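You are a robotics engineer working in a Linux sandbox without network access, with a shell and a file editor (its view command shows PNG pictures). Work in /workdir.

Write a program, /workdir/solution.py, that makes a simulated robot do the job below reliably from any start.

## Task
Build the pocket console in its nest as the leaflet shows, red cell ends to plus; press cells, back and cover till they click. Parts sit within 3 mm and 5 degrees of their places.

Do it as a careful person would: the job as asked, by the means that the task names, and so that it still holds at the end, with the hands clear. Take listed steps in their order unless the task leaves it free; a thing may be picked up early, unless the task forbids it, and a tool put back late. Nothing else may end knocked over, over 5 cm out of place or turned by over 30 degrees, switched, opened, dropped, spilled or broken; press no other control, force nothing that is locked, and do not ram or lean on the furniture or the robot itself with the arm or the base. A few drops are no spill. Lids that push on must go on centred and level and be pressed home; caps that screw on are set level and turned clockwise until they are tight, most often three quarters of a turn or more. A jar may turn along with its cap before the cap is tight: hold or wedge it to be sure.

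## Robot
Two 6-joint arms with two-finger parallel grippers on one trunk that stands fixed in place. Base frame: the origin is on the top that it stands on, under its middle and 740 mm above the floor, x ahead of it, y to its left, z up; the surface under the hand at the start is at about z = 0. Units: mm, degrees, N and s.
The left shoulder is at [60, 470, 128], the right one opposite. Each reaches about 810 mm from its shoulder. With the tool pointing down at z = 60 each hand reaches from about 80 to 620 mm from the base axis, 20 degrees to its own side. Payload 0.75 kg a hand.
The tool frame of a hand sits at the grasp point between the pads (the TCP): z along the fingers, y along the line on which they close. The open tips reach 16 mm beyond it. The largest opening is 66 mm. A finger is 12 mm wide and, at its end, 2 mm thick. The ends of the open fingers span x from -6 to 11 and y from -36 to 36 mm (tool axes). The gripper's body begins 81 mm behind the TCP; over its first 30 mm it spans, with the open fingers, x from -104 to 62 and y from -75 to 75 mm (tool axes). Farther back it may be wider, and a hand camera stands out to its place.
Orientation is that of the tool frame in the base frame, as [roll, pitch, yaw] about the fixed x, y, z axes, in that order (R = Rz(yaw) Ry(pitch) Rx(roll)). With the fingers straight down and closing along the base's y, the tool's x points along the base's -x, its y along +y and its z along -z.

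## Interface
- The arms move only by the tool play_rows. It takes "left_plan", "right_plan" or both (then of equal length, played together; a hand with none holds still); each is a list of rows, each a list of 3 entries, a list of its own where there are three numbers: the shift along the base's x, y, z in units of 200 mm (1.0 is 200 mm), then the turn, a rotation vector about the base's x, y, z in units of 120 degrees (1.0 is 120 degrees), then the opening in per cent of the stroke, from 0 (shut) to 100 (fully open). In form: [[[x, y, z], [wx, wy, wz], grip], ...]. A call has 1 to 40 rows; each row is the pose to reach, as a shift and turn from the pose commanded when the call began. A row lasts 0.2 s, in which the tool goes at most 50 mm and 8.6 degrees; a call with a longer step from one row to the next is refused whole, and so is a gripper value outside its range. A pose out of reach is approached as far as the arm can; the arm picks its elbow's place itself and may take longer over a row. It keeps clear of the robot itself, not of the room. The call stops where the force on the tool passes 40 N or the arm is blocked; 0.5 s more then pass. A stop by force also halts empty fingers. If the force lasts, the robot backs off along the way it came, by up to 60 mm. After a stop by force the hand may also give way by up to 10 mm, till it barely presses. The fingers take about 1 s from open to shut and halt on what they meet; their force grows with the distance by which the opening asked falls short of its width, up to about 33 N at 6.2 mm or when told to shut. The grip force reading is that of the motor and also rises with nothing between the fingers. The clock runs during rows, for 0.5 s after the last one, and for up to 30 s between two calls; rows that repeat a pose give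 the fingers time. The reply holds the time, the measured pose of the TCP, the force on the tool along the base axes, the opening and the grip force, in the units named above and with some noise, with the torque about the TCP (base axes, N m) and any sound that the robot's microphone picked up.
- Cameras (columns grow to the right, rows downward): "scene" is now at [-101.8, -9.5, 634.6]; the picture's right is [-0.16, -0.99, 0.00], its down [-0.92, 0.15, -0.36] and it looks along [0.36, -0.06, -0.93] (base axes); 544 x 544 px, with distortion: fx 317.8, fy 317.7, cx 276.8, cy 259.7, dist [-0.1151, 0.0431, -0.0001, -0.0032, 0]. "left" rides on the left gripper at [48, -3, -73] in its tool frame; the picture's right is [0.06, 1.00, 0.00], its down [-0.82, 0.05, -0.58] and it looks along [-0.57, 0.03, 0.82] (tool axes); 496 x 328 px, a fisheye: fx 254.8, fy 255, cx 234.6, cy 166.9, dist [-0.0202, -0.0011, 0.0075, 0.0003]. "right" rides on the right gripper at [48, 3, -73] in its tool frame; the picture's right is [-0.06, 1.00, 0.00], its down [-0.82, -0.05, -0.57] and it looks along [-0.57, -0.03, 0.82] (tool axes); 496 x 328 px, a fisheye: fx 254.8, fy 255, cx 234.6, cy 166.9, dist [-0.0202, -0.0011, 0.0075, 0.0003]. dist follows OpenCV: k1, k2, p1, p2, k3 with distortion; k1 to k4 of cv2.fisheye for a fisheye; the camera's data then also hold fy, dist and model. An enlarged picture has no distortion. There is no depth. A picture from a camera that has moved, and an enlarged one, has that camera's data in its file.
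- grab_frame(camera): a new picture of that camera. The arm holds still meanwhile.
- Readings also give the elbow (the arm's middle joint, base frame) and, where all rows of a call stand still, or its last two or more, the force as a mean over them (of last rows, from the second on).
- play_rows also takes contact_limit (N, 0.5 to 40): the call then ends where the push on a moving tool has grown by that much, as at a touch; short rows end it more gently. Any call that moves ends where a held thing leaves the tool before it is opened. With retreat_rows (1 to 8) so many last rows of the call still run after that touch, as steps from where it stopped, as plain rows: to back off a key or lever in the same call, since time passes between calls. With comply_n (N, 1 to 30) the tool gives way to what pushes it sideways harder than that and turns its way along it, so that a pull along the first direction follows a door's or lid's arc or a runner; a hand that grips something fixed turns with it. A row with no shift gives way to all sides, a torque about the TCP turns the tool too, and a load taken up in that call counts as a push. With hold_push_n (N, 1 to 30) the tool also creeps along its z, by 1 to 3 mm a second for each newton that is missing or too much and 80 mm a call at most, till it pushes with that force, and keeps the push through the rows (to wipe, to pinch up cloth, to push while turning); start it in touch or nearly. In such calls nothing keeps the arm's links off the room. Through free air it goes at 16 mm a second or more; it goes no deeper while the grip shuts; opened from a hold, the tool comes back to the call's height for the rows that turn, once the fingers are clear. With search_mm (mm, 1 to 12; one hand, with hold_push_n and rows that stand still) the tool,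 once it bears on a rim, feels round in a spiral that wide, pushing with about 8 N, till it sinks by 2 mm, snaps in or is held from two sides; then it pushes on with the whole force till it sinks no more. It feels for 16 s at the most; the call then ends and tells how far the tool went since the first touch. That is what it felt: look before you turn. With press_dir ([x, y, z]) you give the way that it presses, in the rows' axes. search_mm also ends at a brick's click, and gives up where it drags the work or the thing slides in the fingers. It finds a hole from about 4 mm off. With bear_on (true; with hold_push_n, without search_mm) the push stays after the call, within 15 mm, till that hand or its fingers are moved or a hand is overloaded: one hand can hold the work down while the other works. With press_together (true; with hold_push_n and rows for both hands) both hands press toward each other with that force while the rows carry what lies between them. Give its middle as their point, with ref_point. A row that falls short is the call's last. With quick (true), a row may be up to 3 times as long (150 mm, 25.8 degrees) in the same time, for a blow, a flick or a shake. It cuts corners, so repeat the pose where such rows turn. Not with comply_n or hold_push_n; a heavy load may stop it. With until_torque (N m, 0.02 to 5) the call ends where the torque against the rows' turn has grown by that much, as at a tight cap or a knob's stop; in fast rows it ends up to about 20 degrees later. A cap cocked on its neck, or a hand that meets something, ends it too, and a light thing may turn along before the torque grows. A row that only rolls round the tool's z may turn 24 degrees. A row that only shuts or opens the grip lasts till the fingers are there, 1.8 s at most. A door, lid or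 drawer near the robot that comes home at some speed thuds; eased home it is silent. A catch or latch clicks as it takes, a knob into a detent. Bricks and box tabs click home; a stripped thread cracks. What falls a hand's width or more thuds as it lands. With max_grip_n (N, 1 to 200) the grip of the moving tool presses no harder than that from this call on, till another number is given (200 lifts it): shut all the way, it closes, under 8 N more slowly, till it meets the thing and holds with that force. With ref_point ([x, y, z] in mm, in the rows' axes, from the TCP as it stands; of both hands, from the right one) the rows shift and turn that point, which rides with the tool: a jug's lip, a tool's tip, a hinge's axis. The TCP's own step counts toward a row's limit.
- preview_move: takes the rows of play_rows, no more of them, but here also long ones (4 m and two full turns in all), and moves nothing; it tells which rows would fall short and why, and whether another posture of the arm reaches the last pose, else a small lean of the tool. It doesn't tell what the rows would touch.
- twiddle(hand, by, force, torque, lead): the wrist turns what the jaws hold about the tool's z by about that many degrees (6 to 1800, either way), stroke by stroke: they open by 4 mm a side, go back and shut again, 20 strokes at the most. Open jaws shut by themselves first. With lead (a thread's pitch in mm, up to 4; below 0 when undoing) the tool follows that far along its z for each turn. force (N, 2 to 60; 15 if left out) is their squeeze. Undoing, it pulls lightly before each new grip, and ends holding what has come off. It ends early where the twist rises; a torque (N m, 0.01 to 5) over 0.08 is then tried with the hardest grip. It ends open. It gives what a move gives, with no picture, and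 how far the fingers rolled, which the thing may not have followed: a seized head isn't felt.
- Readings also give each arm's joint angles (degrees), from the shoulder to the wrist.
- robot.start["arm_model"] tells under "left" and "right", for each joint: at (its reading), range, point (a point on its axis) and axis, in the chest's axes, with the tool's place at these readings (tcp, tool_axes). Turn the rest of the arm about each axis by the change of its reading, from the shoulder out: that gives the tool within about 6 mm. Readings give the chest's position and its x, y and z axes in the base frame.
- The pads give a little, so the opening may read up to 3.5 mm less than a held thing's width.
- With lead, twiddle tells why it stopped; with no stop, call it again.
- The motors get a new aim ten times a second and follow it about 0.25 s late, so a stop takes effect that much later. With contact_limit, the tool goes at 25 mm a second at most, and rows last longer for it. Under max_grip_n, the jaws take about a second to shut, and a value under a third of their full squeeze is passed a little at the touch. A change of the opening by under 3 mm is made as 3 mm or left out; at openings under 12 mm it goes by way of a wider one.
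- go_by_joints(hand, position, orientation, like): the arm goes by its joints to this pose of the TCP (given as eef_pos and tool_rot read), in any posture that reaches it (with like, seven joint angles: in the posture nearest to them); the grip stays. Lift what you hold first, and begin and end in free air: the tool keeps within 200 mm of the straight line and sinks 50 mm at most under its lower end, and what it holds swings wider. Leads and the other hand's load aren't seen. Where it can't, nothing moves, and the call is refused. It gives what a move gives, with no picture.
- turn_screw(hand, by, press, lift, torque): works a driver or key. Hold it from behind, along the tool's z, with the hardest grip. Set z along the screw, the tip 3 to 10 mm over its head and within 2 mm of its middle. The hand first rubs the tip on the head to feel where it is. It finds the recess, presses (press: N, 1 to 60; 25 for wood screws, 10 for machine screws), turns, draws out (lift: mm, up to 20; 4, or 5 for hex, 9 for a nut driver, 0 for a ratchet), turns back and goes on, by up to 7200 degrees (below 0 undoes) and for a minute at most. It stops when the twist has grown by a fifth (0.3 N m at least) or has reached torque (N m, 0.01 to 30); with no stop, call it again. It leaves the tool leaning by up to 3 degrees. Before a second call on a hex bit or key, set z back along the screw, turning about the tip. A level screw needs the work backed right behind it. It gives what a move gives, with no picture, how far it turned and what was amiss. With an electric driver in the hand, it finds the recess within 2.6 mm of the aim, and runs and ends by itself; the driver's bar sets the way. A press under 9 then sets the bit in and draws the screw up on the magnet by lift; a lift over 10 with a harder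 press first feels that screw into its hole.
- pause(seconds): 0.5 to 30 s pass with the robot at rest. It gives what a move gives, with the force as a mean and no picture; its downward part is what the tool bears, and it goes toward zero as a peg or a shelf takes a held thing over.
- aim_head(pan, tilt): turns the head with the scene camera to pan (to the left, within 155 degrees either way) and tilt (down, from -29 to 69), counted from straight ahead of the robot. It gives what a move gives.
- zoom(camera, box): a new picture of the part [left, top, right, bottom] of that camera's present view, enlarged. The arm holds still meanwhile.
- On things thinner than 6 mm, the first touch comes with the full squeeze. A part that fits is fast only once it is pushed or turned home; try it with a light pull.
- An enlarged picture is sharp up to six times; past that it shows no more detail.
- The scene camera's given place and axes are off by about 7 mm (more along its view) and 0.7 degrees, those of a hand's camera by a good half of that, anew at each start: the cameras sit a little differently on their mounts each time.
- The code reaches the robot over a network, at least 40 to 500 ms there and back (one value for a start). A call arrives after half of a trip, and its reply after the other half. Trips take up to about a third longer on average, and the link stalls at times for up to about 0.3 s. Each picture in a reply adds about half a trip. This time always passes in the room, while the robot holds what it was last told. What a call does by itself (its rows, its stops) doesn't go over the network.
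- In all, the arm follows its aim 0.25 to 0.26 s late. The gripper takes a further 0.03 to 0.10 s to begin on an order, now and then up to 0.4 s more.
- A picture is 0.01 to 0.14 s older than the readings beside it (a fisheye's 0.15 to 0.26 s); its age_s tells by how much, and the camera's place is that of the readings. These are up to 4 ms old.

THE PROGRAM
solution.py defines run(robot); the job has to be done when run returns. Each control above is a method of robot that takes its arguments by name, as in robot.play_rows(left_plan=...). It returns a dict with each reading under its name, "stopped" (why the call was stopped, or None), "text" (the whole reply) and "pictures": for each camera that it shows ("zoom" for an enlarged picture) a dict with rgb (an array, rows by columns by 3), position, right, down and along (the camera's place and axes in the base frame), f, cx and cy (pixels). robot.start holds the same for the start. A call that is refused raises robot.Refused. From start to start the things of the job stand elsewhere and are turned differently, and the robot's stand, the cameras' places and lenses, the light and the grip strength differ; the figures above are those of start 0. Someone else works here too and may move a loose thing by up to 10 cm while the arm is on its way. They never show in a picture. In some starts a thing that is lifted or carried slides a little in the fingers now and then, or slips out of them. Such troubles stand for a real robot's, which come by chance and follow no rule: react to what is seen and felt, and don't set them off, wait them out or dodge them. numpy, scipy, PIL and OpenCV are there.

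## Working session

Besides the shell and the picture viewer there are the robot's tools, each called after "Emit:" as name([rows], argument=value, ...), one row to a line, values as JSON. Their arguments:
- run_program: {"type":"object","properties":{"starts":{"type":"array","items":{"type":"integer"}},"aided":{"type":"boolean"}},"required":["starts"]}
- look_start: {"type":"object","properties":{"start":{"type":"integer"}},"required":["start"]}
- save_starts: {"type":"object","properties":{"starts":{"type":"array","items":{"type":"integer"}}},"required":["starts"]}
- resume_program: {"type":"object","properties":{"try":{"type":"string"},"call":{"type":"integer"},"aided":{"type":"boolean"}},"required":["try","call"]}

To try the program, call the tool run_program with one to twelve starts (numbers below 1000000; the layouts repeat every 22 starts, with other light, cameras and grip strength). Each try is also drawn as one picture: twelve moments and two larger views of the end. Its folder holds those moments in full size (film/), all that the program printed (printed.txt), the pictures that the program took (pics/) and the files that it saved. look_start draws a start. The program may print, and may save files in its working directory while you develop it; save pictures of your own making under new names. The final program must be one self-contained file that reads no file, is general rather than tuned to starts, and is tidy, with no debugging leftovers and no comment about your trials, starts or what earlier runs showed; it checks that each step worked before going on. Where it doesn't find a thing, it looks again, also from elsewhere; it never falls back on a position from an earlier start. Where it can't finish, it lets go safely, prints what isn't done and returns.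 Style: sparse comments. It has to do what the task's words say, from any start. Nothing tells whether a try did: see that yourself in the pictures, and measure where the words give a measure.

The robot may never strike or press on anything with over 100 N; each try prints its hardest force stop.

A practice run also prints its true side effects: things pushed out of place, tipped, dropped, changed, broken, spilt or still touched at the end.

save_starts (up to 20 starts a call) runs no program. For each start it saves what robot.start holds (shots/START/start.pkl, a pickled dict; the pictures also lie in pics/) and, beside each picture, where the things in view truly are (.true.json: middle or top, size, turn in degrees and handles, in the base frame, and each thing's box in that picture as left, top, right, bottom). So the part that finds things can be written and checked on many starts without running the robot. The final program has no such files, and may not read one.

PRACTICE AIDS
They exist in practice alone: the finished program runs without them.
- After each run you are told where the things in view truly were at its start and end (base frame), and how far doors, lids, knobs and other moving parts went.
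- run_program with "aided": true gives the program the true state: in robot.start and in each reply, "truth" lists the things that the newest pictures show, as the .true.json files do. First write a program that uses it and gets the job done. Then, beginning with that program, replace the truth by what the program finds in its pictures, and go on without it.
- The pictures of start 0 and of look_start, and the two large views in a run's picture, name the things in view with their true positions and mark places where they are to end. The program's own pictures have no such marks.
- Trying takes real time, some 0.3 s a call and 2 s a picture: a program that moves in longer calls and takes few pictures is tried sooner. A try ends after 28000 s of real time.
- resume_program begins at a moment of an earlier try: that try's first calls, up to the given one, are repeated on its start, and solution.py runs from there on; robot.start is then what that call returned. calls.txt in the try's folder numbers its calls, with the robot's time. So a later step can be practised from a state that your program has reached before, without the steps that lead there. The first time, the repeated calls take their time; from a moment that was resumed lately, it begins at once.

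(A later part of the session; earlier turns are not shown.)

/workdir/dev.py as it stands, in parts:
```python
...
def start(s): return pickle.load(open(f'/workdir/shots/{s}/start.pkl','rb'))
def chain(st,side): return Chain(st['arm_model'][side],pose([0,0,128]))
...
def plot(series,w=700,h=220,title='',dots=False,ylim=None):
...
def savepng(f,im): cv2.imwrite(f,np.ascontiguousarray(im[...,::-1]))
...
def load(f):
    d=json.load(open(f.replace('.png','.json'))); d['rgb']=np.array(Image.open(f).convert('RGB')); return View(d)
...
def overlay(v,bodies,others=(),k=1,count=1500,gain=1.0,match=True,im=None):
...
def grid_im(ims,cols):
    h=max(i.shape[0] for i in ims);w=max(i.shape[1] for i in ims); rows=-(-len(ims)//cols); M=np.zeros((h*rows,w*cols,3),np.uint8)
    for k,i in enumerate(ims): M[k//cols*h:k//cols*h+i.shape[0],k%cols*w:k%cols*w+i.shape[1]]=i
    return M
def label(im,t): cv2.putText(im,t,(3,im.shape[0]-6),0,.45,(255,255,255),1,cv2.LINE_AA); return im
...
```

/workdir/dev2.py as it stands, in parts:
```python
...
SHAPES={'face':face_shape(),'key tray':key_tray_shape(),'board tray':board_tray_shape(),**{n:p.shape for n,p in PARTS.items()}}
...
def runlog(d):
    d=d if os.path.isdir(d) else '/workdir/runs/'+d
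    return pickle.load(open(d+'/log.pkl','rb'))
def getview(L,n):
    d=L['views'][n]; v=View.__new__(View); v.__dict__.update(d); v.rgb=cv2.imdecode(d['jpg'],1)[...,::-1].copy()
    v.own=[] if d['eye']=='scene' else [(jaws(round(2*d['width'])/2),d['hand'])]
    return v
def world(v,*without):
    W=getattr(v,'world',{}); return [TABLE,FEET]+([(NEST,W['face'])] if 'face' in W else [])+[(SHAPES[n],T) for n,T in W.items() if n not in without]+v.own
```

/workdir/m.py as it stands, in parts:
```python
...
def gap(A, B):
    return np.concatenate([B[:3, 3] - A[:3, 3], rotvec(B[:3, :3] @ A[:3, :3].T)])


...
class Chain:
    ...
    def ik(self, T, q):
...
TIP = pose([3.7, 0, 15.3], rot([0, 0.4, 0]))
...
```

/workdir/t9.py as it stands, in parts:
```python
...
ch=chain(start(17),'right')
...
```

```bash
cd /workdir && sed -n '/STUDY cross/,$p' runs/016_start0/say.txt | cut -c1-130 | head -75
```

```text
STUDY cross key 26 26 False [ 139. -371.    8.] 15
  97+0  #26   choose_grasp right screen [0] -> (grip49.5/4.2 <0.0 0.0 2.5 l180> 58)
 103    #27    obs right key tray 0.91 342 [-0.31  0.56  0.17  0.03 -0.08 -0.05]
 103+0  #28   measure right screen [0] -> Fit(0.74,590)
 103+8  #28   creep <198.9 -219.2 23.0 l179> [5] -> [-0.53  0.26 -1.35]
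 110+5  #28   creep <199.0 -219.2 13.0 l179> [4] -> [0.4  0.3  0.27]
 117+5  #28   creep <198.0 -220.0 17.4 l180> [4] -> [0.   0.46 0.68]
  97+27 #28  pick right screen [17] -> None
 124+0  #29  measure right screen [0] -> Fit(0.81,636)
     in hand moved [ 0.28 -0.03  0.24 -0.06  0.17  0.25] width 49.1
 128    #30    obs right face 0.83 238 [ 0.05 -0.03  0.26 -0.04  0.03  0.03]
 128+0  #31   measure right screen [0] -> Fit(0.80,643)
     in hand moved [ 0.08  0.   -0.09 -0.28 -0.16 -0.04] width 49.1
 128+10 #31   creep <176.4 -30.2 33.1 l179> [7] -> [-0.06 -0.4   0.17]
 138    #32    obs right face 0.78 257 [0.06 0.03 0.14 0.09 0.32 0.03]
 138+4  #32   creep <176.5 -30.1 29.6 l179> [3] -> [ 0.09 -0.04 -0.6 ]
 142+5  #32   sink <176.5 -30.1 24.3 l179> [4] -> 0.11
 150+8  #32    creep <177.4 -30.6 31.5 l179> [6] -> [-0.19 -0.04  1.47]
 147+12 #32   let_go right face [8] -> None
 124+35 #32  seat right <0.0 0.0 22.0 l0> [23] -> None
 159    #33    obs right face 0.76 281 [ 0.16 -0.44 -0.05  0.08  0.35  0.08]
 159+0  #34   measure right screen [0] -> Fit(0.81,603)
 159+0  #34  sits right screen [0] -> True
  97+62 #34 fit_in screen [40] -> None
 159+0  #34   choose_grasp right orange key [0] -> (grip12.6/9.4 <0.2 0.1 8.0 l170> 21)
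 172    #35    obs right key tray 0.77 351 [ 0.37 -0.25 -0.65 -0.13 -0.17  0.03]
 172+0  #36   measure right orange key [0] -> Fit(0.71,396)
 174+6  #36   creep <66.5 -238.1 22.7 l177> [5] -> [-0.18  0.03 -0.03]
 182+11 #36   creep <66.5 -237.6 12.8 l177> [9] -> [-0.05 -0.01  0.41]
 195+5  #36   creep <66.7 -237.4 17.7 l177> [4] -> [-0.54 -0.39  0.87]
 159+43 #36  pick right orange key [23] -> None
 202+0  #37  measure right orange key [0] -> Fit(0.77,384)
     in hand moved [ 0.22  0.08  0.02  0.12 -0.27  0.06] width 11.5
 207    #38    obs right face 0.8 335 [ 0.06 -0.27 -0.18  0.08  0.24  0.12]
 207+0  #39   measure right orange key [0] -> Fit(0.77,384)
     in hand moved [-0.   -0.01  0.13 -0.06  0.16  0.04] width 11.5
 207+8  #39   creep <178.7 27.2 35.6 l170> [5] -> [ 0.08  0.42 -0.2 ]
 215    #40    obs right face 0.82 326 [-0.03 -0.35  0.13 -0.18 -0.28 -0.1 ]
 215+9  #40   creep <178.7 27.1 32.1 l170> [7] -> [-0.06  0.21  0.05]
 224+10 #40   sink <178.7 27.1 25.3 l170> [8] -> 4.65
 234+7  #40   stir 2.00 [1] -> None
 242+4  #40   sink <178.7 27.1 25.3 l170> [3] -> 3.61
 245+7  #40   stir 3.50 [1] -> None
 253+0  #40   sink <178.7 27.1 25.3 l170> [0] -> -0.14
 254+9  #40    creep <178.2 24.0 29.5 l169> [7] -> [-0.62 -0.57  3.14]
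 253+12 #40   let_go right face [9] -> None
 202+63 #40  seat right <1.0 57.0 16.8 l0> [35] -> None
 265+0  #42   measure right orange key [0] -> None
 265+0  #42  sits right orange key [0] -> False
 159+106#42 fit_in orange key [58] -> None
 265+0  #42   choose_grasp right left shoulder key [0] -> (grip7.75/6.5 <0.0 0.0 4.8 l180> 16)
 271    #43    obs right key tray 0.85 284 [ 0.07  0.27 -0.2  -0.01 -0.07  0.  ]
 271+0  #44   measure right left shoulder key [0] -> None
 265+6  #44  pick right left shoulder key [1] -> !! the left shoulder key is not where it was
 265+6  #44 fit_in left shoulder key [1] -> !! the left shoulder key is not where it was
FAILED left shoulder key the left shoulder key is not where it was
 274+0  #44   choose_grasp right right shoulder key [0] -> (grip7.75/6.5 <0.0 0.0 4.8 l180> 16)
 277    #45    obs right key tray 0.77 301 [-0.02  0.21  0.04 -0.2  -0.07 -0.01]
 277+0  #46   measure right right shoulder key [0] -> None
 274+3  #46  pick right right shoulder key [1] -> !! the right shoulder key is not where it was
 274+3  #46 fit_in right shoulder key [1] -> !! the right shoulder key is not where it was
FAILED right shoulder key the right shoulder key is not where it was
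 280+0  #46   choose_grasp right oval pad [0] -> (grip14.7/4.7 <0.0 0.0 3.0 l180> 23)
 283    #47    obs right key tray 0.82 244 [-0.13 -0.12  0.23 -0.19 -0.01 -0.01]
 283+0  #48   measure right oval pad [0] -> Fit(0.90,444)
 283+8  #48   creep <144.2 -322.7 23.4 l180> [5] -> [-0.26  0.16 -1.38]
 292+5  #48   creep <144.2 -322.8 13.4 l180> [4] -> [-0.16  0.13 -0.41]
 299+3  #48   creep <144.3 -323.3 18.7 l180> [2] -> [-0.53 -0.5   1.53]
 280+23 #48  pick right oval pad [15] -> None
 303+0  #49  measure right oval pad [0] -> Fit(0.70,405)
     in hand moved [ 1.72 -0.01  0.    0.07 -0.33  0.2 ] width 13.9
 310+0  #51   measure right oval pad [0] -> Fit(0.80,387)
     in hand moved [-0.03 -0.04  0.01  0.45 -0.06  0.02] width 13.9
 313+1  #51   creep <182.8 18.1 36.5 l179> [1] -> [-0.31 -0.11 -1.26]
 314+17 #52   creep <182.8 18.1 33.0 l179> [13] -> [ 0.09  0.15 -0.35]
```

```bash
cd /workdir && grep -E "study" runs/016_start0/say.txt runs/016_start17/say.txt runs/016_start2/say.txt | grep '!!' | cut -c1-200; sed -n '/fit_in right shoulder/,$p' runs/016_start0/say.txt | cut -c1-130 | sed -n 16,60p
```

```text
runs/016_start0/say.txt:  46+4  #14 study speaker [  95. -337.    8.] [1] -> !! the right arm fell short
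runs/016_start0/say.txt:  90+7  #26 study cross key [ 139. -371.    8.] [1] -> !! the right arm fell short
runs/016_start17/say.txt:  40+3  #14 study speaker [  65. -349.   11.] [1] -> !! the right arm fell short
runs/016_start2/say.txt:  49+6  #20 study teal key [ 103. -349.   10.] [1] -> !! the right arm fell short
 331+9  #52   sink <182.8 18.1 28.2 l179> [7] -> 3.62
 340+7  #52   stir 2.00 [1] -> None
 348+4  #52   sink <182.8 18.1 28.2 l179> [3] -> 3.55
 351+7  #52   stir 3.50 [1] -> None
 359+4  #52   sink <182.8 18.1 28.2 l179> [3] -> 3.13
 362+10 #52   creep <182.8 18.1 39.5 l179> [8] -> [0.91 0.09 8.18]
 372+0  #54   measure right oval pad [0] -> Fit(0.68,446)
     in hand moved [-0.59  0.04 -0.03  0.16  8.97 -0.13] width 13.9
 376+4  #54   creep <182.5 18.6 36.6 l171> [3] -> [-0.13 -0.45  1.04]
 380+8  #55   creep <182.5 18.6 33.1 l171> [6] -> [-0.14  0.03  0.04]
 388+4  #55   sink <182.5 18.6 28.3 l171> [3] -> 4.56
 392+7  #55   stir 2.00 [1] -> None
 400+4  #55   sink <182.5 18.6 28.3 l171> [3] -> 2.92
 403+7  #55   stir 3.50 [1] -> None
 410+5  #55   sink <182.5 18.6 28.3 l171> [4] -> 2.19
 416+10 #55   creep <182.5 18.6 39.6 l171> [8] -> [ 0.47 -0.67  2.47]
 426+0  #57   measure right oval pad [0] -> Fit(0.69,427)
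     in hand moved [-0.26 -0.06 -0.11  0.23  8.76  0.19] width 13.9
 430+3  #57   creep <182.5 18.9 36.5 l162> [2] -> [ 0.   -0.2   0.93]
 432+20 #58   creep <182.5 18.9 33.0 l162> [15] -> [-0.22 -0.2   0.13]
 452+4  #58   sink <182.5 18.9 28.2 l162> [3] -> 4.11
 456+7  #58   stir 2.00 [1] -> None
 463+10 #58   sink <182.5 18.9 28.2 l162> [8] -> 1.84
 473+7  #58   stir 3.50 [1] -> None
 480+4  #58   sink <182.5 18.9 28.2 l162> [3] -> 1.63
 484+10 #58   creep <182.5 18.9 39.5 l162> [8] -> [1.1  0.14 9.52]
 303+191#58  seat right <5.0 49.5 24.6 l0> [113] -> !! the oval pad does not go into its seat
 280+214#58 fit_in oval pad [128] -> !! the oval pad does not go into its seat
FAILED oval pad the oval pad does not go into its seat
 497+4  #58  creep <180.6 20.5 36.7 l163> [3] -> [-0.8  -0.21  0.78]
 494+8  #58 let_go right key tray [5] -> None
 504+0  #58   choose_grasp right round pad [0] -> (grip25.1/5 <0.0 0.0 4.1 l180> 33)
 509    #59    obs right key tray 0.84 359 [-0.06  0.07  0.42 -0.04 -0.12 -0.04]
 509+0  #60   measure right round pad [0] -> Fit(0.78,588)
 509+9  #60   creep <200.9 -324.9 24.5 l180> [6] -> [-0.15 -0.68 -0.53]
 519+10 #60   creep <200.9 -324.9 14.5 l180> [8] -> [ 0.1  -0.33 -0.34]
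 531+4  #60   creep <201.1 -324.2 19.9 l180> [3] -> [0.4  0.45 1.88]
 504+33 #60  pick right round pad [21] -> None
 537+0  #61  measure right round pad [0] -> Fit(0.80,583)
     in hand moved [ 0.03 -0.02  0.29 -0.35 -1.11  0.03] width 22.9
 543+0  #63   measure right round pad [0] -> Fit(0.73,593)
     in hand moved [-0.16  0.02  0.23 -0.14 -0.56  0.01] width 22.9
 543+11 #63   creep <174.2 -80.3 37.9 l178> [8] -> [-0.   -0.42 -0.66]
 555+4  #64   creep <174.2 -80.3 34.4 l178> [3] -> [-0.03  0.27  0.23]
 559+5  #64   sink <174.2 -80.3 29.3 l178> [4] -> -0.22
```

```bash
cd /workdir && cat >> dev2.py <<'E'
def show(run,ns,names=None,size=300,cols=5,gain=1.3,fits=True,count=250):
    L=runlog(run) if isinstance(run,str) else run; ims=[]
    for n in ns:
        v=getview(L,n); F=[l for l in L['log'] if l['kind']=='fit' and n in l['views'] and l['name'] in SHAPES]
        k=size/v.size[0]; t=str(n)
        if F and fits:
            f=max(F,key=lambda l:l['score']); im=overlay(v,[(SHAPES[f['name']],f['T'])],world(v,f['name']),k=k,count=count,gain=gain); t+=f" {f['name'][:12]} {f['score']:.2f}"
        else: im=overlay(v,[],k=k,gain=gain)
        ims.append(label(im,t))
    return ims
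def out(ims,cols=5):
    if os.path.exists('v/a.png'): os.remove('v/a.png')
    savepng('v/a.png',grid_im(ims,cols))
E
python - <<'E'
from dev2 import *
out(show('016_start0',[16,18,20,22,24,26,36,37,42,44,46,48,49,51,34]))
E
```

```text
(no output)
```

View /workdir/v/a.png

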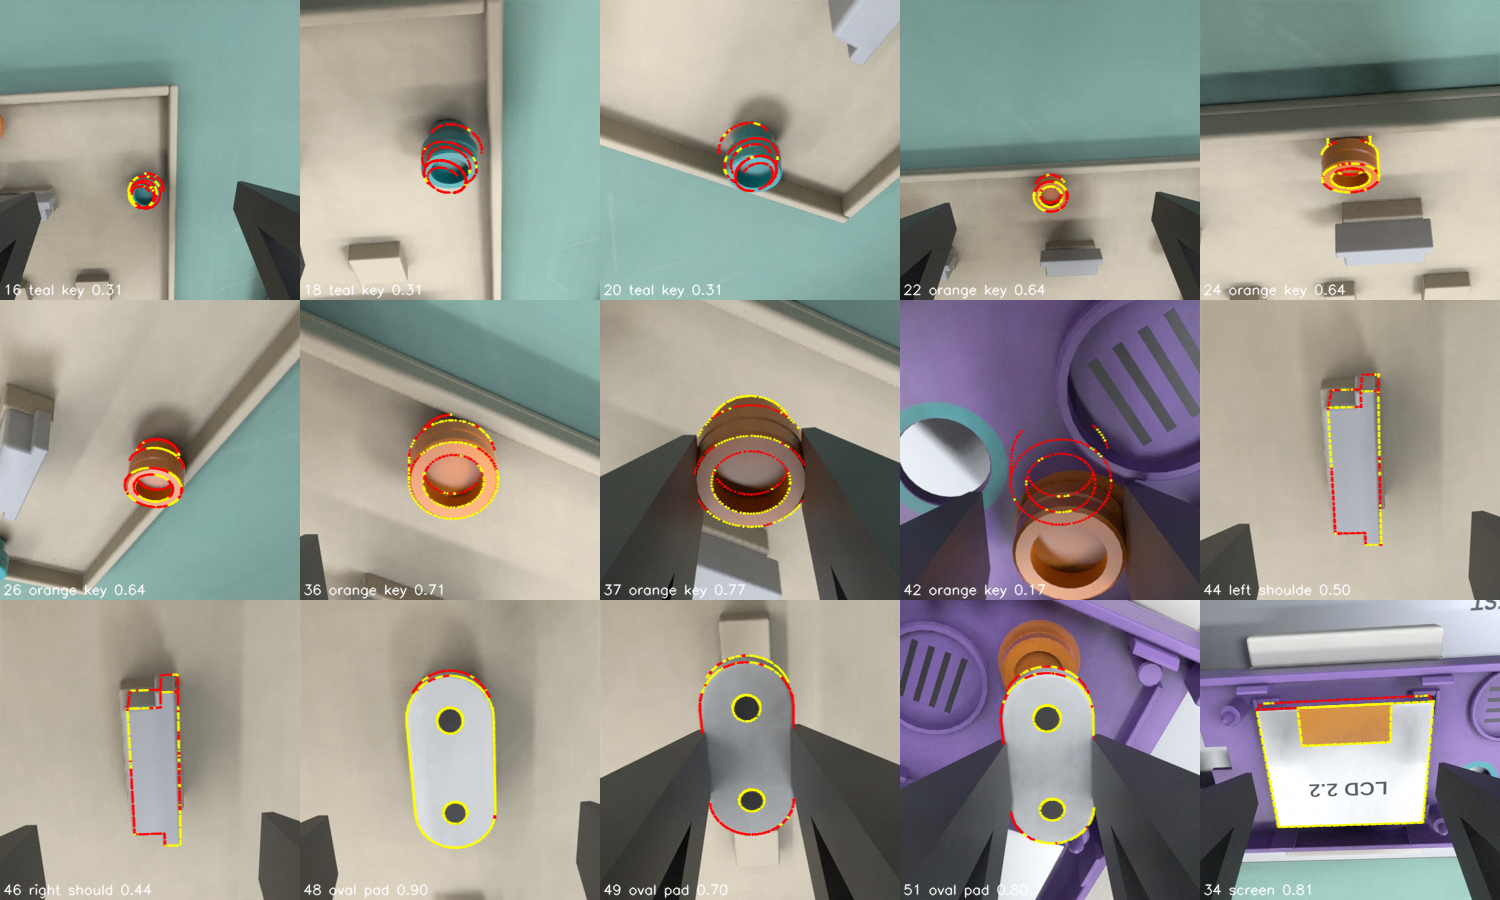

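```bash
cd /workdir && cat >> dev2.py <<'E'
def trace(run,t0,t1,ref=None):
    L=runlog(run) if isinstance(run,str) else run; R=[l for l in L['log'] if l['kind']=='read' and t0<=l['t']<=t1]
    T0=R[0]['T']; C0=R[0]['cmd']; ref=T0[:3,3] if ref is None else np.array(ref)
    for l in R: print('%.0f'%l['t'],'at',l['T'][:3,3]-ref,'cmd',(l['cmd']@TIP)[:3,3]-(C0@TIP)[:3,3]+T0[:3,3]-ref,'rot',gap(T0,l['T'])[3:].round(1),'f',np.round(l['f']).astype(int),l['w'],l['ff'])
E
python - <<'E'
from dev2 import *
trace('016_start0',214,266,[178.7,27.1,25.3])
L=runlog('016_start0'); ims=[]
for n in (38,40):
    v=getview(L,n); W=v.world
    im=overlay(v,[(SHAPES['face'],W['face']),(SHAPES['orange key'],W['orange key'])],v.own,k=3,count=1500,gain=1.4); ims.append(im[150:750,350:1100])
out(ims,2)
E
```

```text
215 at [-0.04 -0.32 10.47] cmd [-0.04 -0.32 10.47] rot [0. 0. 0.] f [2 7 5] 11.5 13.6
217 at [ 0.09 -0.75  7.25] cmd [ 0.19 -1.15  6.12] rot [ 0.2 -0.1  0. ] f [0 5 4] 11.5 14.0
218 at [-0.23 -0.97  6.94] cmd [-0.05  0.11  6.99] rot [ 0.1 -0.   0. ] f [ -2 -10   1] 11.5 13.8
219 at [-0.24 -1.09  5.22] cmd [0.31 0.82 6.46] rot [0. 0. 0.] f [ -3 -16   0] 11.5 13.5
220 at [-0.34 -1.16  6.1 ] cmd [0.5  1.67 8.82] rot [-0.2  0.  -0. ] f [ -3 -17   0] 11.5 13.6
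222 at [-0.24 -0.66  6.3 ] cmd [0.79 2.38 8.12] rot [-0.2  0.  -0. ] f [ -4 -17  -1] 11.5 13.7
223 at [-0.03 -0.54  6.71] cmd [0.9  2.47 8.27] rot [-0.1 -0.  -0. ] f [ -3 -15  -1] 11.5 14.4
224 at [ 0.08 -0.24  6.71] cmd [0.77 2.69 7.76] rot [-0.1 -0.  -0. ] f [ -3 -13   0] 11.5 13.5
225 at [-0.04  0.24  6.11] cmd [0.68 2.84 5.88] rot [-0.2  0.  -0. ] f [ -4 -12   1] 11.5 13.3
227 at [0.07 0.57 6.12] cmd [0.78 2.36 4.5 ] rot [-0.1 -0.  -0. ] f [ 0 -2  3] 11.5 13.8
228 at [0.27 0.8  5.93] cmd [0.68 1.84 3.2 ] rot [0. 0. 0.] f [-1 -2  3] 11.5 13.9
229 at [0.48 1.46 5.45] cmd [0.42 1.27 1.96] rot [ 0.2 -0.1  0. ] f [0 3 5] 11.5 13.9
230 at [0.37 1.7  4.76] cmd [0.04 0.67 0.76] rot [ 0.3 -0.   0. ] f [1 6 9] 11.5 14.3
232 at [0.6  2.14 4.78] cmd [-0.06  0.16 -0.56] rot [ 0.4 -0.2  0. ] f [ 1  6 10] 11.5 13.5
233 at [0.92 2.62 4.62] cmd [-0.52 -0.33 -1.84] rot [ 0.8 -0.3  0.1] f [ 3 13 13] 11.7 13.9
234 at [0.92 2.52 4.62] cmd [-1.18 -0.82 -3.08] rot [ 0.8 -0.3  0.1] f [ 3  9 12] 11.5 13.4
242 at [0.43 1.74 4.06] cmd [-1.18 -0.82 -4.58] rot [ 1.1 -0.5 -0.1] f [ 1  2 11] 11.5 14.2
243 at [0.43 1.74 4.06] cmd [-1.65 -1.92 -5.35] rot [ 1.1 -0.5 -0.1] f [ 1  2 13] 11.5 13.9
244 at [0.53 1.64 3.76] cmd [-1.86 -2.42 -6.67] rot [ 1.1 -0.5 -0.1] f [ 2  9 14] 11.9 14.3
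245 at [0.43 1.4  3.58] cmd [-2.19 -2.92 -7.98] rot [ 1.3 -0.5 -0. ] f [ 3 11 16] 11.9 14.8
253 at [-0.9  -1.4  -0.18] cmd [-2.19 -2.92 -9.48] rot [ 0.9 -0.4 -0.1] f [-1 -9 11] 11.9 14.6
254 at [ 0.15 -1.98 -2.72] cmd [-2.19 -2.92 -9.48] rot [ 0.6 -0.1 -0.2] f [ 0 -6  7] 15.8 0.6
256 at [ 0.15 -1.98 -2.72] cmd [-2.43 -3.17 -4.42] rot [ 0.6 -0.1 -0.2] f [ 1 -4  3] 15.8 0.6
257 at [ 0.04 -2.11 -2.73] cmd [-2.56 -3.29 -1.9 ] rot [ 0.5 -0.  -0.3] f [ 1 -3  0] 15.8 0.5
258 at [-0.07 -2.43 -2.54] cmd [-2.53 -3.27  0.54] rot [ 0.5  0.  -0.4] f [ 1 -4 -4] 16.0 0.6
260 at [ 0.25 -2.67 -1.85] cmd [-2.47 -2.98  2.82] rot [ 0.3 -0.  -0.4] f [ 1 -3 -4] 16.0 1.3
261 at [ 0.24 -2.6  -1.26] cmd [-3.   -2.7   5.13] rot [ 0.2  0.  -0.4] f [ 2  0 -5] 16.0 1.5
262 at [ 0.03 -2.63 -0.27] cmd [-3.32 -2.7   7.59] rot [ 0.1  0.1 -0.4] f [ 2  2 -6] 16.0 1.1
263 at [ 0.14 -2.57  1.02] cmd [-3.44 -2.77 10.07] rot [ 0.   0.  -0.5] f [ 2  2 -6] 16.2 1.2
265 at [-1.99 -3.41 12.61] cmd [-2.27 -2.24 21.79] rot [-0.   0.2 -0.6] f [ 2 11 -1] 16.0 1.2
```

View /workdir/v/a.png

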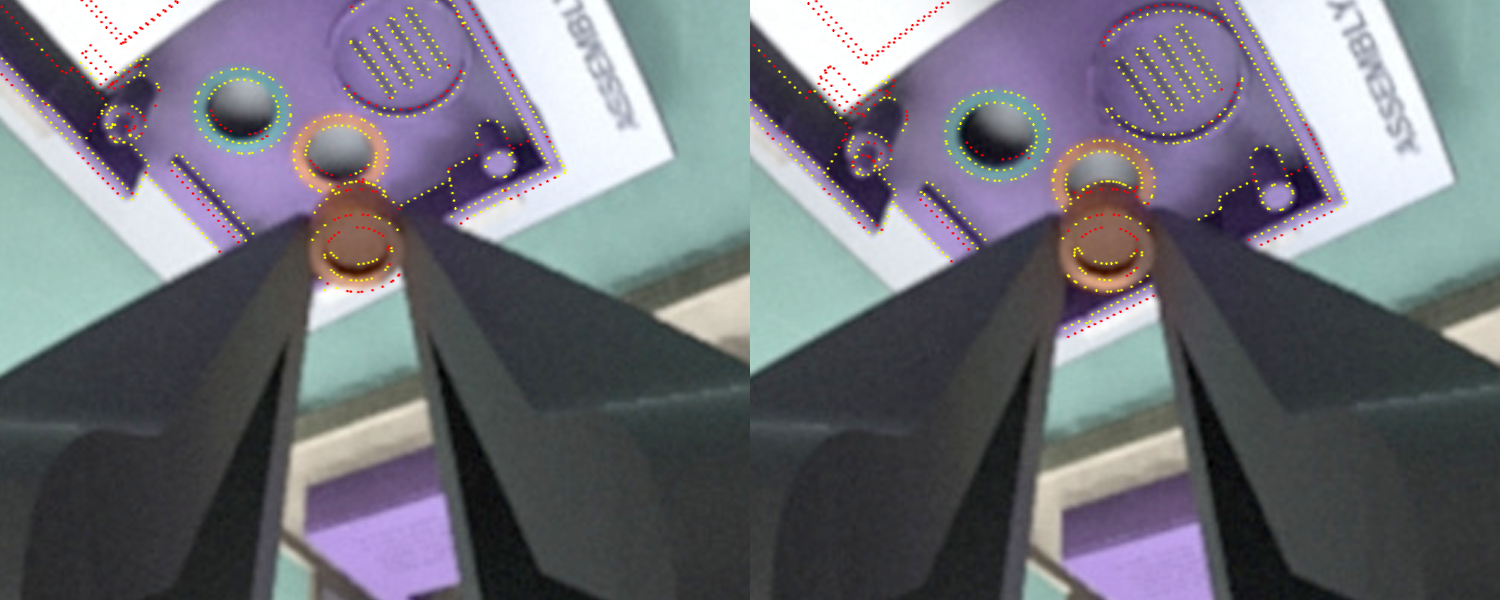

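```bash
cd /workdir && cat t9.py | head -40; python - <<'E'
from dev2 import *
L=runlog('016_start0'); ch=chain(start(0),'right')
R=[l for l in L['log'] if l['kind']=='read' and l['arm']=='right' and 205<=l['t']<=236]
pq=pc=None
for l in R:
    qc=ch.ik(l['cmd'],l['q'])
    if pq is not None: print('%.1f'%l['t'],'dc',(qc-pc)[[0,1,2,4]],'dq',(l['q']-pq)[[0,1,2,4]],'e',(qc-l['q'])[[0,1,2,3,4]])
    pq,pc=l['q'],qc
E
```

```text
from dev2 import *
import itertools
ch=chain(start(17),'right')
def trial(K,L,rho,beta,rows,seed,cap=(1.2,1.5,4)):
    rng=np.random.default_rng(seed); P=[(154,17,40),(140,-265,15),(200,-200,15),(167,-80,40)][seed%4]
    T=shift(*P)@turn(z=rng.uniform(-60,120))@DOWN; q0=ch.ik(T@inv(TIP),np.array([70,20,60,0,100,0.])); tool,J=ch.forward(q0)
    J[:3]+=np.radians(np.cross(J[3:].T,tool[:3,:3]@TIP[:3,3]).T); Ji=np.linalg.inv(J)[:,:3]
    band=np.array([.17,1,.45,.1,.15,.13])*rng.uniform(.7,1.3,6); rate=np.array([.13,.015,.25,.3,.3,.3])*rng.uniform(.6,1.5,6); give=np.array([0,.2*rng.random(),0,0,0,0])
    bias=rng.normal(size=6)*[.05,.3,.2,.05,.15,.1]; q=bias+rng.uniform(-1,1,6)*band*.7; u=np.zeros(3); ph=rng.random(6)*.088
    G=np.eye(3)-(1-beta)*np.outer(J[:3,1],Ji[1]); Gi=np.linalg.inv(G)
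    rd=lambda:J[:3]@(np.round((q+ph)/.088)*.088-ph)
    r=np.zeros(3); b=np.zeros(3); exp=None; out=[]; aim=np.zeros(6); lead=np.zeros(3)
    for k in range(30):
        e=r-rd(); du=np.zeros(3)
        if exp is not None: du+=L*np.clip(e-exp,-1.5,1.5)
        else: du+=.5*e
        if 14<=k<24: r=r+[0,0,-.7]; e=r-rd(); du+=[0,0,-.7]
        new=np.clip(K*e,-np.array(cap),cap); du+=new-lead; lead=new; exp=rho*e
        u=u+Gi@du; a=Ji@u; q=q+give*(a-aim); aim=a
        for _ in range(rows+4):
            bias+=rng.normal(size=6)*[.003,.003,.01,.003,.012,.005]
            d=aim+bias-q; c=np.clip(d,-band,band); q=q+c*rate*.2+(d-c)*.69
        out.append(J[:3]@q-r)
    return np.array(out)
res=[]
for K,L,rho,beta,rows in itertools.product((0,.4,.7,1),(.3,.45,.6,.8),(0,.3,.55),(.6,1),(1,4)):
    O=np.array([trial(K,L,rho,beta,rows,s) for s in range(16)]); lat=np.linalg.norm(O[...,:2],axis=2); z=np.abs(O[...,2])
    res.append((np.sqrt((lat[:,5:]**2).mean())+.3*np.sqrt((z[:,5:]**2).mean()),K,L,rho,beta,rows,np.sqrt((lat**2).mean(0))[[1,3,5,8,13,16,20,23,28]],np.sqrt((z**2).mean(0))[[1,3,5,8,13,16,20,23,28]]))
res.sort(key=lambda r:r[0])
for r in res[:6]+[r for r in res if r[5]==1][:6]+res[-2:]: print('%.2f'%r[0],*r[1:])
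209.7 dc [-0.26  0.34  0.81 -1.16] dq [-0.08 -0.02  0.09 -1.22] e [-0.2  -0.54  0.37 -0.07 -0.33]
211.0 dc [ 0.02 -0.67  1.22 -0.54] dq [-0.02 -0.03  1.31 -0.66] e [-0.17 -1.18  0.27 -0.06 -0.22]
212.2 dc [-0.22  0.97 -0.77 -0.21] dq [-0.22  0.04 -0.04 -0.23] e [-0.17 -0.26 -0.46 -0.07 -0.2 ]
213.5 dc [ 0.16  0.14  0.36 -0.48] dq [ 0.04  0.19 -0.11 -0.36] e [-0.05 -0.31  0.01 -0.01 -0.32]
214.8 dc [ 0.   -0.32  0.57 -0.24] dq [-0.01 -0.06  0.58 -0.43] e [-0.04 -0.58  0.   -0.05 -0.13]
216.6 dc [-0.05  0.18  0.59 -0.77] dq [-0.    0.04  0.61 -0.84] e [-0.08 -0.45 -0.02  0.03 -0.06]
217.9 dc [ 0.06  0.15 -0.44  0.29] dq [ 0.02  0.03 -0.    0.07] e [-0.04 -0.33 -0.46 -0.    0.16]
219.1 dc [-0.03  0.18 -0.2   0.02] dq [-0.01  0.17  0.05 -0.13] e [-0.05 -0.32 -0.71 -0.03  0.31]
220.4 dc [-0.   -0.01 -0.46  0.47] dq [ 0.03  0.06 -0.31  0.47] e [-0.08 -0.39 -0.86  0.02  0.31]
221.7 dc [-0.02  0.19 -0.18 -0.01] dq [ 0.    0.08 -0.17  0.1 ] e [-0.1  -0.28 -0.87  0.02  0.2 ]
222.9 dc [-0.01  0.01 -0.05  0.04] dq [-0.01 -0.06  0.03 -0.07] e [-0.1  -0.2  -0.95  0.06  0.31]
224.2 dc [ 0.02  0.07 -0.02 -0.05] dq [-0.    0.06 -0.1   0.04] e [-0.07 -0.19 -0.87  0.05  0.22]
225.4 dc [ 0.01  0.16  0.11 -0.27] dq [ 0.01  0.19 -0.21  0.12] e [-0.07 -0.22 -0.55  0.   -0.17]
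226.7 dc [-0.02  0.02  0.25 -0.27] dq [ 0.01  0.    0.01 -0.1 ] e [-0.1  -0.2  -0.31  0.03 -0.34]
227.9 dc [-0.   -0.    0.27 -0.27] dq [-0.05 -0.02  0.08 -0.19] e [-0.06 -0.18 -0.12 -0.06 -0.42]
229.2 dc [ 0.02 -0.02  0.29 -0.27] dq [ 0.01  0.04  0.06 -0.29] e [-0.06 -0.24  0.11  0.01 -0.4 ]
230.5 dc [ 0.03 -0.03  0.3  -0.27] dq [-0.01  0.01  0.14 -0.27] e [-0.02 -0.28  0.28 -0.08 -0.39]
231.8 dc [-0.    0.01  0.26 -0.27] dq [ 0.05 -0.01  0.05 -0.19] e [-0.07 -0.26  0.49  0.1  -0.47]
233.0 dc [ 0.04 -0.01  0.27 -0.27] dq [-0.04 -0.09  0.23 -0.47] e [ 0.01 -0.17  0.53  0.06 -0.27]
234.3 dc [ 0.07 -0.01  0.28 -0.26] dq [-0.   -0.02  0.03 -0.01] e [ 0.08 -0.17  0.78  0.04 -0.52]
```

```bash
cd /workdir && cat > an4.py <<'E'
from dev2 import *
from scipy.optimize import least_squares
def segments(run,s,side='right'):
    L=runlog(run)['log']; ch=chain(start(s),side); free=np.zeros(len(L),bool)
    for k,l in enumerate(L):
        if l['kind']=='call' and l['name']=='creep': free[l['n0']:k]=True
    segs=[]; cur=[]; prev=None
    for k,l in enumerate(L):
        if l['kind']!='read' or l['arm']!=side or l['cmd'] is None: continue
        l['qc']=ch.ik(l['cmd'],l['q'])
        ok=free[k] and prev is not None and np.abs(gap(prev['cmd'],l['cmd'])[3:]).max()<1e-3 and l['t']-prev['t']<2.5
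        if ok:
            if not cur: cur=[prev]
            cur.append(l)
        elif cur:
            if len(cur)>=5: segs.append(cur)
            cur=[]
        prev=l
    return segs
if __name__=='__main__':
    ims=[]
    for s in (0,2,7,17):
        S=segments(f'016_start{s}',s); print(s,len(S),sum(map(len,S)))
        for j in (0,1,2,4):
            X=[];Y=[]
            for g in S:
                q=np.array([l['q'][j] for l in g]); c=np.array([l['qc'][j] for l in g])
                X+=list(c[1:]-q[:-1]); Y+=list(np.diff(q))
            ims.append(plot([(X,Y)],370,220,f'start {s} joint {j}: dq vs cmd-q',True))
    out(ims,4)
E
python an4.py
```

```text
0 21 189
2 18 191
7 18 180
17 24 278
```

View /workdir/v/a.png

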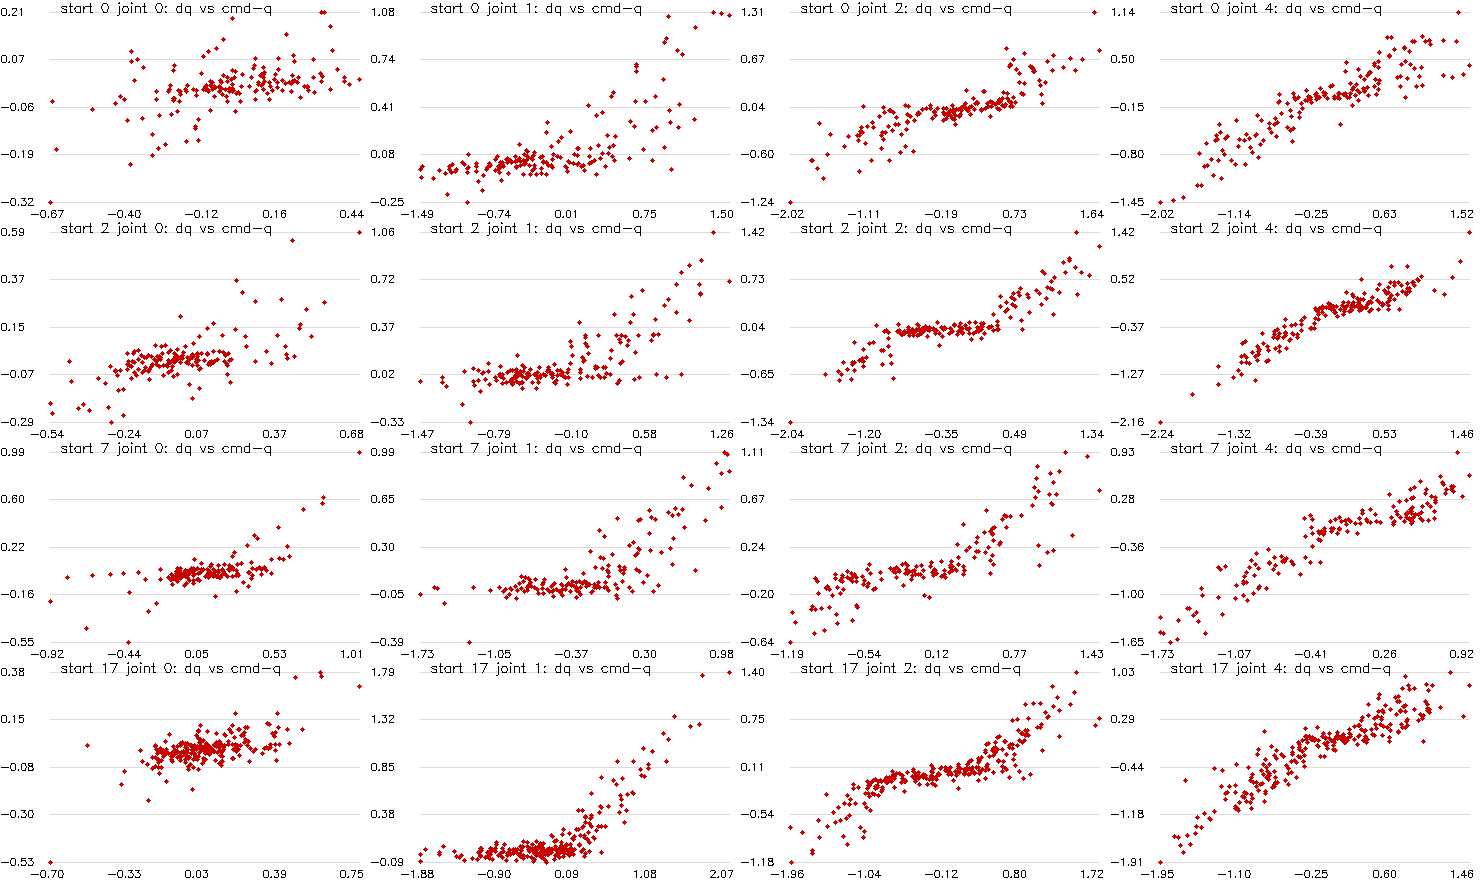

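```bash
cd /workdir && cat > an5.py <<'E'
from an4 import *
ims=[]
for s in (0,2,7,17):
    S=segments(f'016_start{s}',s)
    for j in (0,1,2,3,4):
        D=[]
        for k,g in enumerate(S):
            q=np.array([l['q'][j] for l in g]); c=np.array([l['qc'][j] for l in g])
            D+=[(k,c[i+1]-q[i],q[i+1]-q[i],c[i+1]-c[i]) for i in range(len(g)-1)]
        D=np.array(D); K=D[:,0].astype(int); x0={0:0,1:-.9,2:-.1,3:0,4:0}[j]; b0={0:.25,1:1,2:.55,3:.15,4:.33}[j]
        def res(p,full=False):
            b,a,be,m,gv=p[:5]; x=D[:,1]-m-p[5:][K]; c=np.clip(x,-b,b); r=a*c+be*(x-c)+gv*D[:,3]-D[:,2]
            return (x,r) if full else np.r_[r/.05,p[5:]/.3,(b-b0)/(.02 if j==1 else 1)]
        f=least_squares(res,np.r_[b0,.08,.9,x0,0,np.zeros(len(S))],loss='soft_l1'); x,r=res(f.x,True); b=f.x[0]
        print(s,j,'b,a,beta,mid,give',f.x[:5],'offs sd %.2f'%f.x[5:].std(),'res in %.3f out %.3f'%(r[abs(x)<b].std(),r[abs(x)>b].std()))
        if j!=3: ims.append(plot([(x,D[:,2])],370,220,f'start {s} joint {j}',True))
out(ims,4)
E
python an5.py
```

```text
0 0 b,a,beta,mid,give [ 0.27  0.11  1.38 -0.01  0.03] offs sd 0.12 res in 0.044 out 0.056
0 1 b,a,beta,mid,give [ 1.    0.07  0.96 -0.73  0.04] offs sd 0.23 res in 0.077 out 0.114
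0 2 b,a,beta,mid,give [ 0.67  0.12  0.88 -0.17  0.03] offs sd 0.23 res in 0.081 out 0.150
0 3 b,a,beta,mid,give [ 0.05  0.81 -0.01  0.01  0.11] offs sd 0.10 res in 0.033 out 0.053
0 4 b,a,beta,mid,give [ 0.21 -0.17  0.77 -0.09  0.14] offs sd 0.25 res in 0.102 out 0.130
2 0 b,a,beta,mid,give [ 0.27  0.14  1.43 -0.03 -0.02] offs sd 0.11 res in 0.059 out 0.054
2 1 b,a,beta,mid,give [ 1.    0.02  0.88 -1.    0.02] offs sd 0.22 res in 0.058 out 0.096
2 2 b,a,beta,mid,give [ 0.49  0.08  1.1  -0.36 -0.04] offs sd 0.13 res in 0.055 out 0.127
2 3 b,a,beta,mid,give [ 0.11  0.81  1.72  0.01 -0.14] offs sd 0.12 res in 0.037 out 0.023
2 4 b,a,beta,mid,give [0.23 0.11 0.96 0.02 0.01] offs sd 0.18 res in 0.094 out 0.112
7 0 b,a,beta,mid,give [ 0.46  0.1   1.   -0.01  0.04] offs sd 0.15 res in 0.068 out 0.046
7 1 b,a,beta,mid,give [ 1.    0.01  0.96 -1.18 -0.04] offs sd 0.17 res in 0.056 out 0.112
7 2 b,a,beta,mid,give [ 0.49  0.07  0.86 -0.2   0.03] offs sd 0.17 res in 0.056 out 0.115
7 3 b,a,beta,mid,give [ 0.24 -0.07  0.94  0.07  0.09] offs sd 0.13 res in 0.059 out 0.039
7 4 b,a,beta,mid,give [0.28 0.11 0.81 0.06 0.15] offs sd 0.14 res in 0.073 out 0.105
17 0 b,a,beta,mid,give [ 0.27  0.16  1.16 -0.02 -0.03] offs sd 0.08 res in 0.042 out 0.072
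17 1 b,a,beta,mid,give [ 1.    0.03  0.97 -0.97  0.  ] offs sd 0.16 res in 0.047 out 0.089
17 2 b,a,beta,mid,give [ 0.61  0.16  0.98 -0.28 -0.04] offs sd 0.21 res in 0.057 out 0.112
17 3 b,a,beta,mid,give [ 0.32  0.62  0.99  0.04 -0.05] offs sd 0.11 res in 0.047 out 0.063
17 4 b,a,beta,mid,give [0.22 0.06 0.91 0.07 0.03] offs sd 0.23 res in 0.054 out 0.113
```

View /workdir/v/a.png

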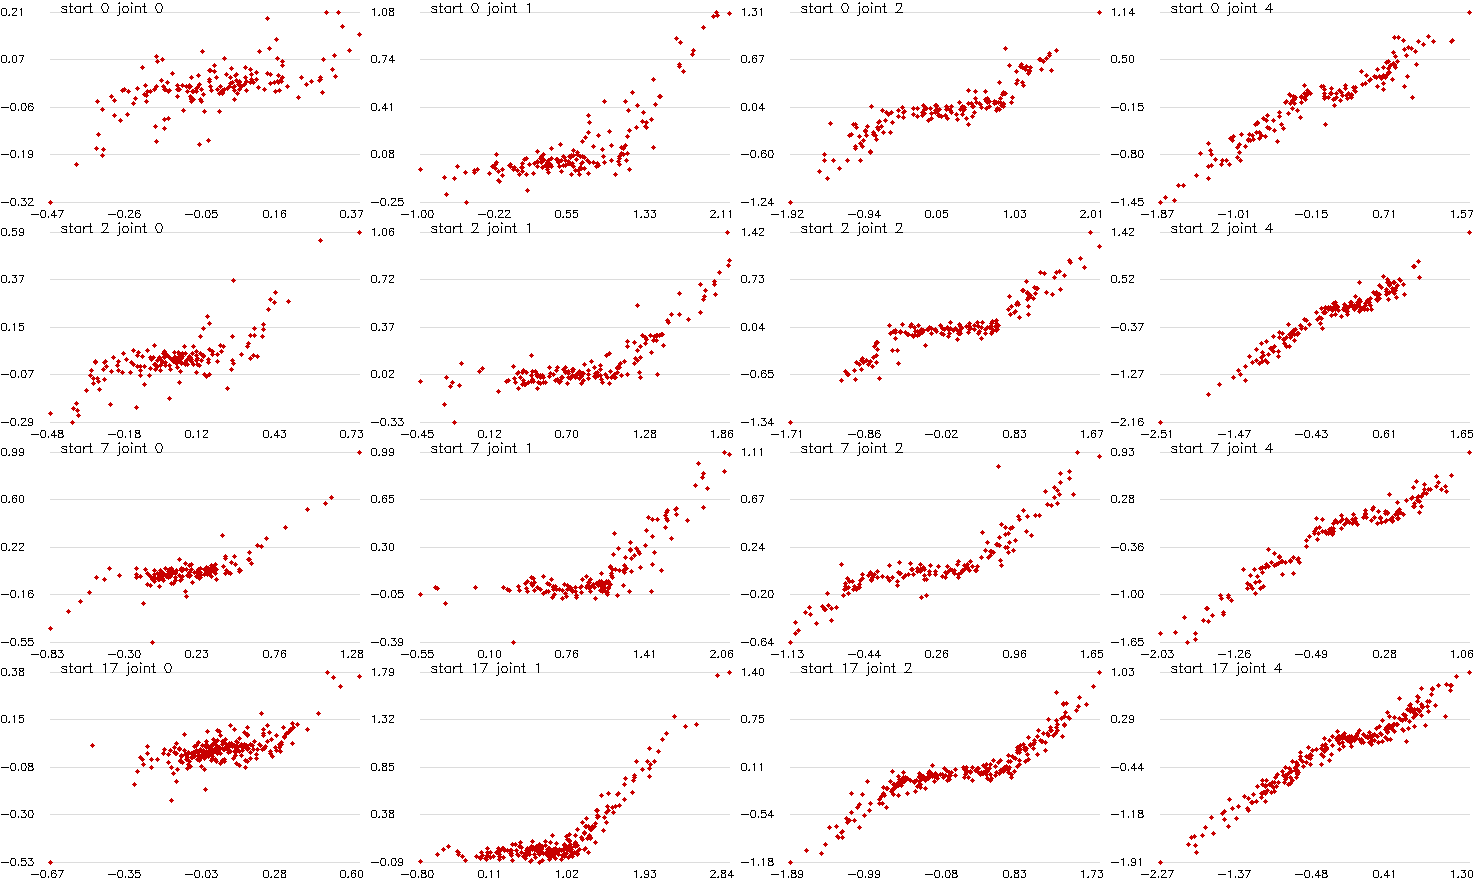

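```bash
cd /workdir && ls runs/016_start0 | head -20; sed -n 150,156p runs/016_start0/calls.txt | cut -c1-400; ls exp; sed -n 1,60p exp/e9.py
```

```text
calls.txt
film
film.png
log.pkl
pics
printed.txt
say.txt
solution.py
150 226.7 s play_rows
151 227.9 s play_rows
152 229.2 s play_rows
153 230.5 s play_rows
154 231.8 s play_rows
155 233.0 s play_rows
156 234.3 s play_rows
e1.py
e10.py
e11.py
e2.py
e3.py
e4.py
e5.py
e6.py
e7.py
e8.py
e9.py
lib0.py
log.py
def run(robot):
    S=[]
    try:
        b=Bench(robot); a=b.right
        for f in (b.face,b.keys): b.find_fixture(f)
        b.park(b.left)
        T=a.chain.fk(a.joints(shift(205,-300,170)@DOWN)); q=a.chain.ik(T,a.q)
        a.read(robot.go_by_joints(hand='right',position=T[:3,3].tolist(),orientation=Rotation.from_matrix(T[:3,:3]).as_euler('xyz',degrees=True).tolist(),like=np.insert(q,2,0).tolist())); a.command=T
        b.calibrate(a,b.keys)
        rng=np.random.default_rng(1)
        def rows(ds,tag,look=False):
            a.command=shift(*ds[-1])@a.command
            a.read(robot.play_rows(right_plan=[[[float(x)/200 for x in d],[0,0,0],100] for d in ds])); note(tag,look)
        def note(tag,look):
            s=dict(tag=tag,t=a.reply['time'],q=a.q.copy(),c=a.chain.ik(a.command,a.q),cmd=a.command.copy(),T=a.T,f=a.reply['right_ft_force'])
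            if look:
                v=a.picture(); F=fit([v],b.face.shape,b.face.T,b.around(b.face),2,(3,3,3,2,2,2)); s['V']=b.face.T@inv(F.T)@a.T; s['score']=F.score
            S.append(s)
        def wait(t,tag,look=True): a.read(robot.pause(seconds=t)); note(tag,look)
        for yaw in (30,):
            b.travel(a,b.face.T@shift(-16,20,85)@turn(z=yaw)@DOWN); note('start',False)
            rows([[0,0,-5*i] for i in range(1,5)],'down20',True); wait(4,'w'); wait(8,'w')
            for size in (.4,.4,.4,.4,1,1,1,1,2.5,2.5,2.5,2.5):
                k=len(S)//3%4; d=np.array([[1,0,0],[0,1,0],[-1,0,0],[0,-1,0]][k])*size
                rows([d],'lat',True); wait(3,'w',False); wait(6,'w')
            for dz in (1,1,1,1,1,1,3,3,3):
                rows([[0,0,-dz]],'dn',True); wait(3,'w',False); wait(6,'w')
            rows([[0,0,5*i] for i in range(1,6)],'up25',True)
            rows([[0,0,-5*i] for i in range(1,5)],'down20',True); wait(4,'w'); wait(8,'w')
        b.park(a)
    finally: dump(); pickle.dump(S,open('s.pkl','wb'))
```

```bash
cd /workdir && tail -n 22 exp/e8.py | cut -c1-220; echo; cat t7.py | cut -c1-200 | head -30; cat runs/016_start0/printed.txt | head -5; python - <<'E'
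import pickle
st=pickle.load(open('shots/0/start.pkl','rb')); print([k for k in st]); print(st['arm_model']['right']['range'],st.get('text','')[:100])
E
```

```text
def run(robot):
    g=Rig(robot); s='right'
    g.go('left',down(180,250,200))
    g.go('right',down(190,-30,150))
    T0=down(190,-30,105); jump(g,s,T0)
    def tag(t): g.log[-1]['tag']=t
    g.call('pause',seconds=15)
    for i in range(16): g.rows(s,[turn(z=0)@g.cmd[s]@turn(z=-.04)]); tag('yaw.04')
    for i in range(10): g.rows(s,[g.cmd[s]@turn(z=-.17)]); tag('yaw.17')
    for i in range(16): g.rows(s,[shift(x=.07)@g.cmd[s]]); tag('x.07')
    ch=g.ch[s]
    for j,band in ((2,.42),(4,.14),(5,.13),(0,.17),(1,.95)):
        jump(g,s,T0); g.call('pause',seconds=8); tag('pause'); q0=ch.ik(T0,g.q(s)); e=np.eye(6)[j]
        for i in range(8):
            sg=1-2*(i%2); end=q0+e*.3*(sg>0)
            g.rows(s,[ch.fk(end+e*sg*band)]*3+[ch.fk(end)]); tag(f'j{j}')
    g.save()

from t6 import *
ims=[]
for run,side in (('008_start0','right'),('008_start6','right'),('014_start17','right'),('009_start0','right')):
    O=data(run,side); E=np.array([o['q']-o['c'] for o in O]); T=np.array([o['tau'] for o in O])
    for o in O:
        J=o['J'].copy(); J[:3]=np.degrees(J[:3])/1000; F=np.array(o['o'].get(side+'_mean force',o['o'][side+'_ft_force']))
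        M=-np.linalg.solve(J[3:,3:].T,J[:3,3:].T@F); o['t2']=J.T@np.r_[F,M]
    T=np.array([o['t2'] for o in O])
    ims+=[plot([(E[:,j],T[:,j])],400,220,f'{run} j{j}',dots=True) for j in (1,2)]
    ims.append(plot([E[:,1]-T[:,1]/4.6,E[:,2]-T[:,2]/3.96,E[:,4]],800,220,'aim-cmd shoulder(red) elbow(blue) q5(green)'))
savepng('v/a.png',np.vstack([np.hstack(ims[3*i:3*i+3]) for i in range(4)]))
['stopped', 'text', 'time', 'left_eef_pos', 'left_tool_rot', 'left_ft_force', 'left_ft_torque', 'left_grip_width', 'left_finger_force', 'left_joint angles', 'left_elbow', 'right_eef_pos', 'right_tool_rot', 'right_ft_force', 'right_ft_torque', 'right_grip_width', 'right_finger_force', 'right_joint angles', 'right_elbow', 'chest position', 'chest axes', 'head pan, tilt', 'pictures', 'arm_model']
[[-175.0, 175.0], [-104.0, 70.0], [0.0, 0.0], [2.0, 178.0], [-175.0, 175.0], [-105.0, 126.0], [-175.0, 175.0]] time: 0.0
left_eef_pos: [290.5, -0.9, 230.0]
left_tool_rot: [179.9, -0.1, 180.0]
left_ft_force: [-0.
```

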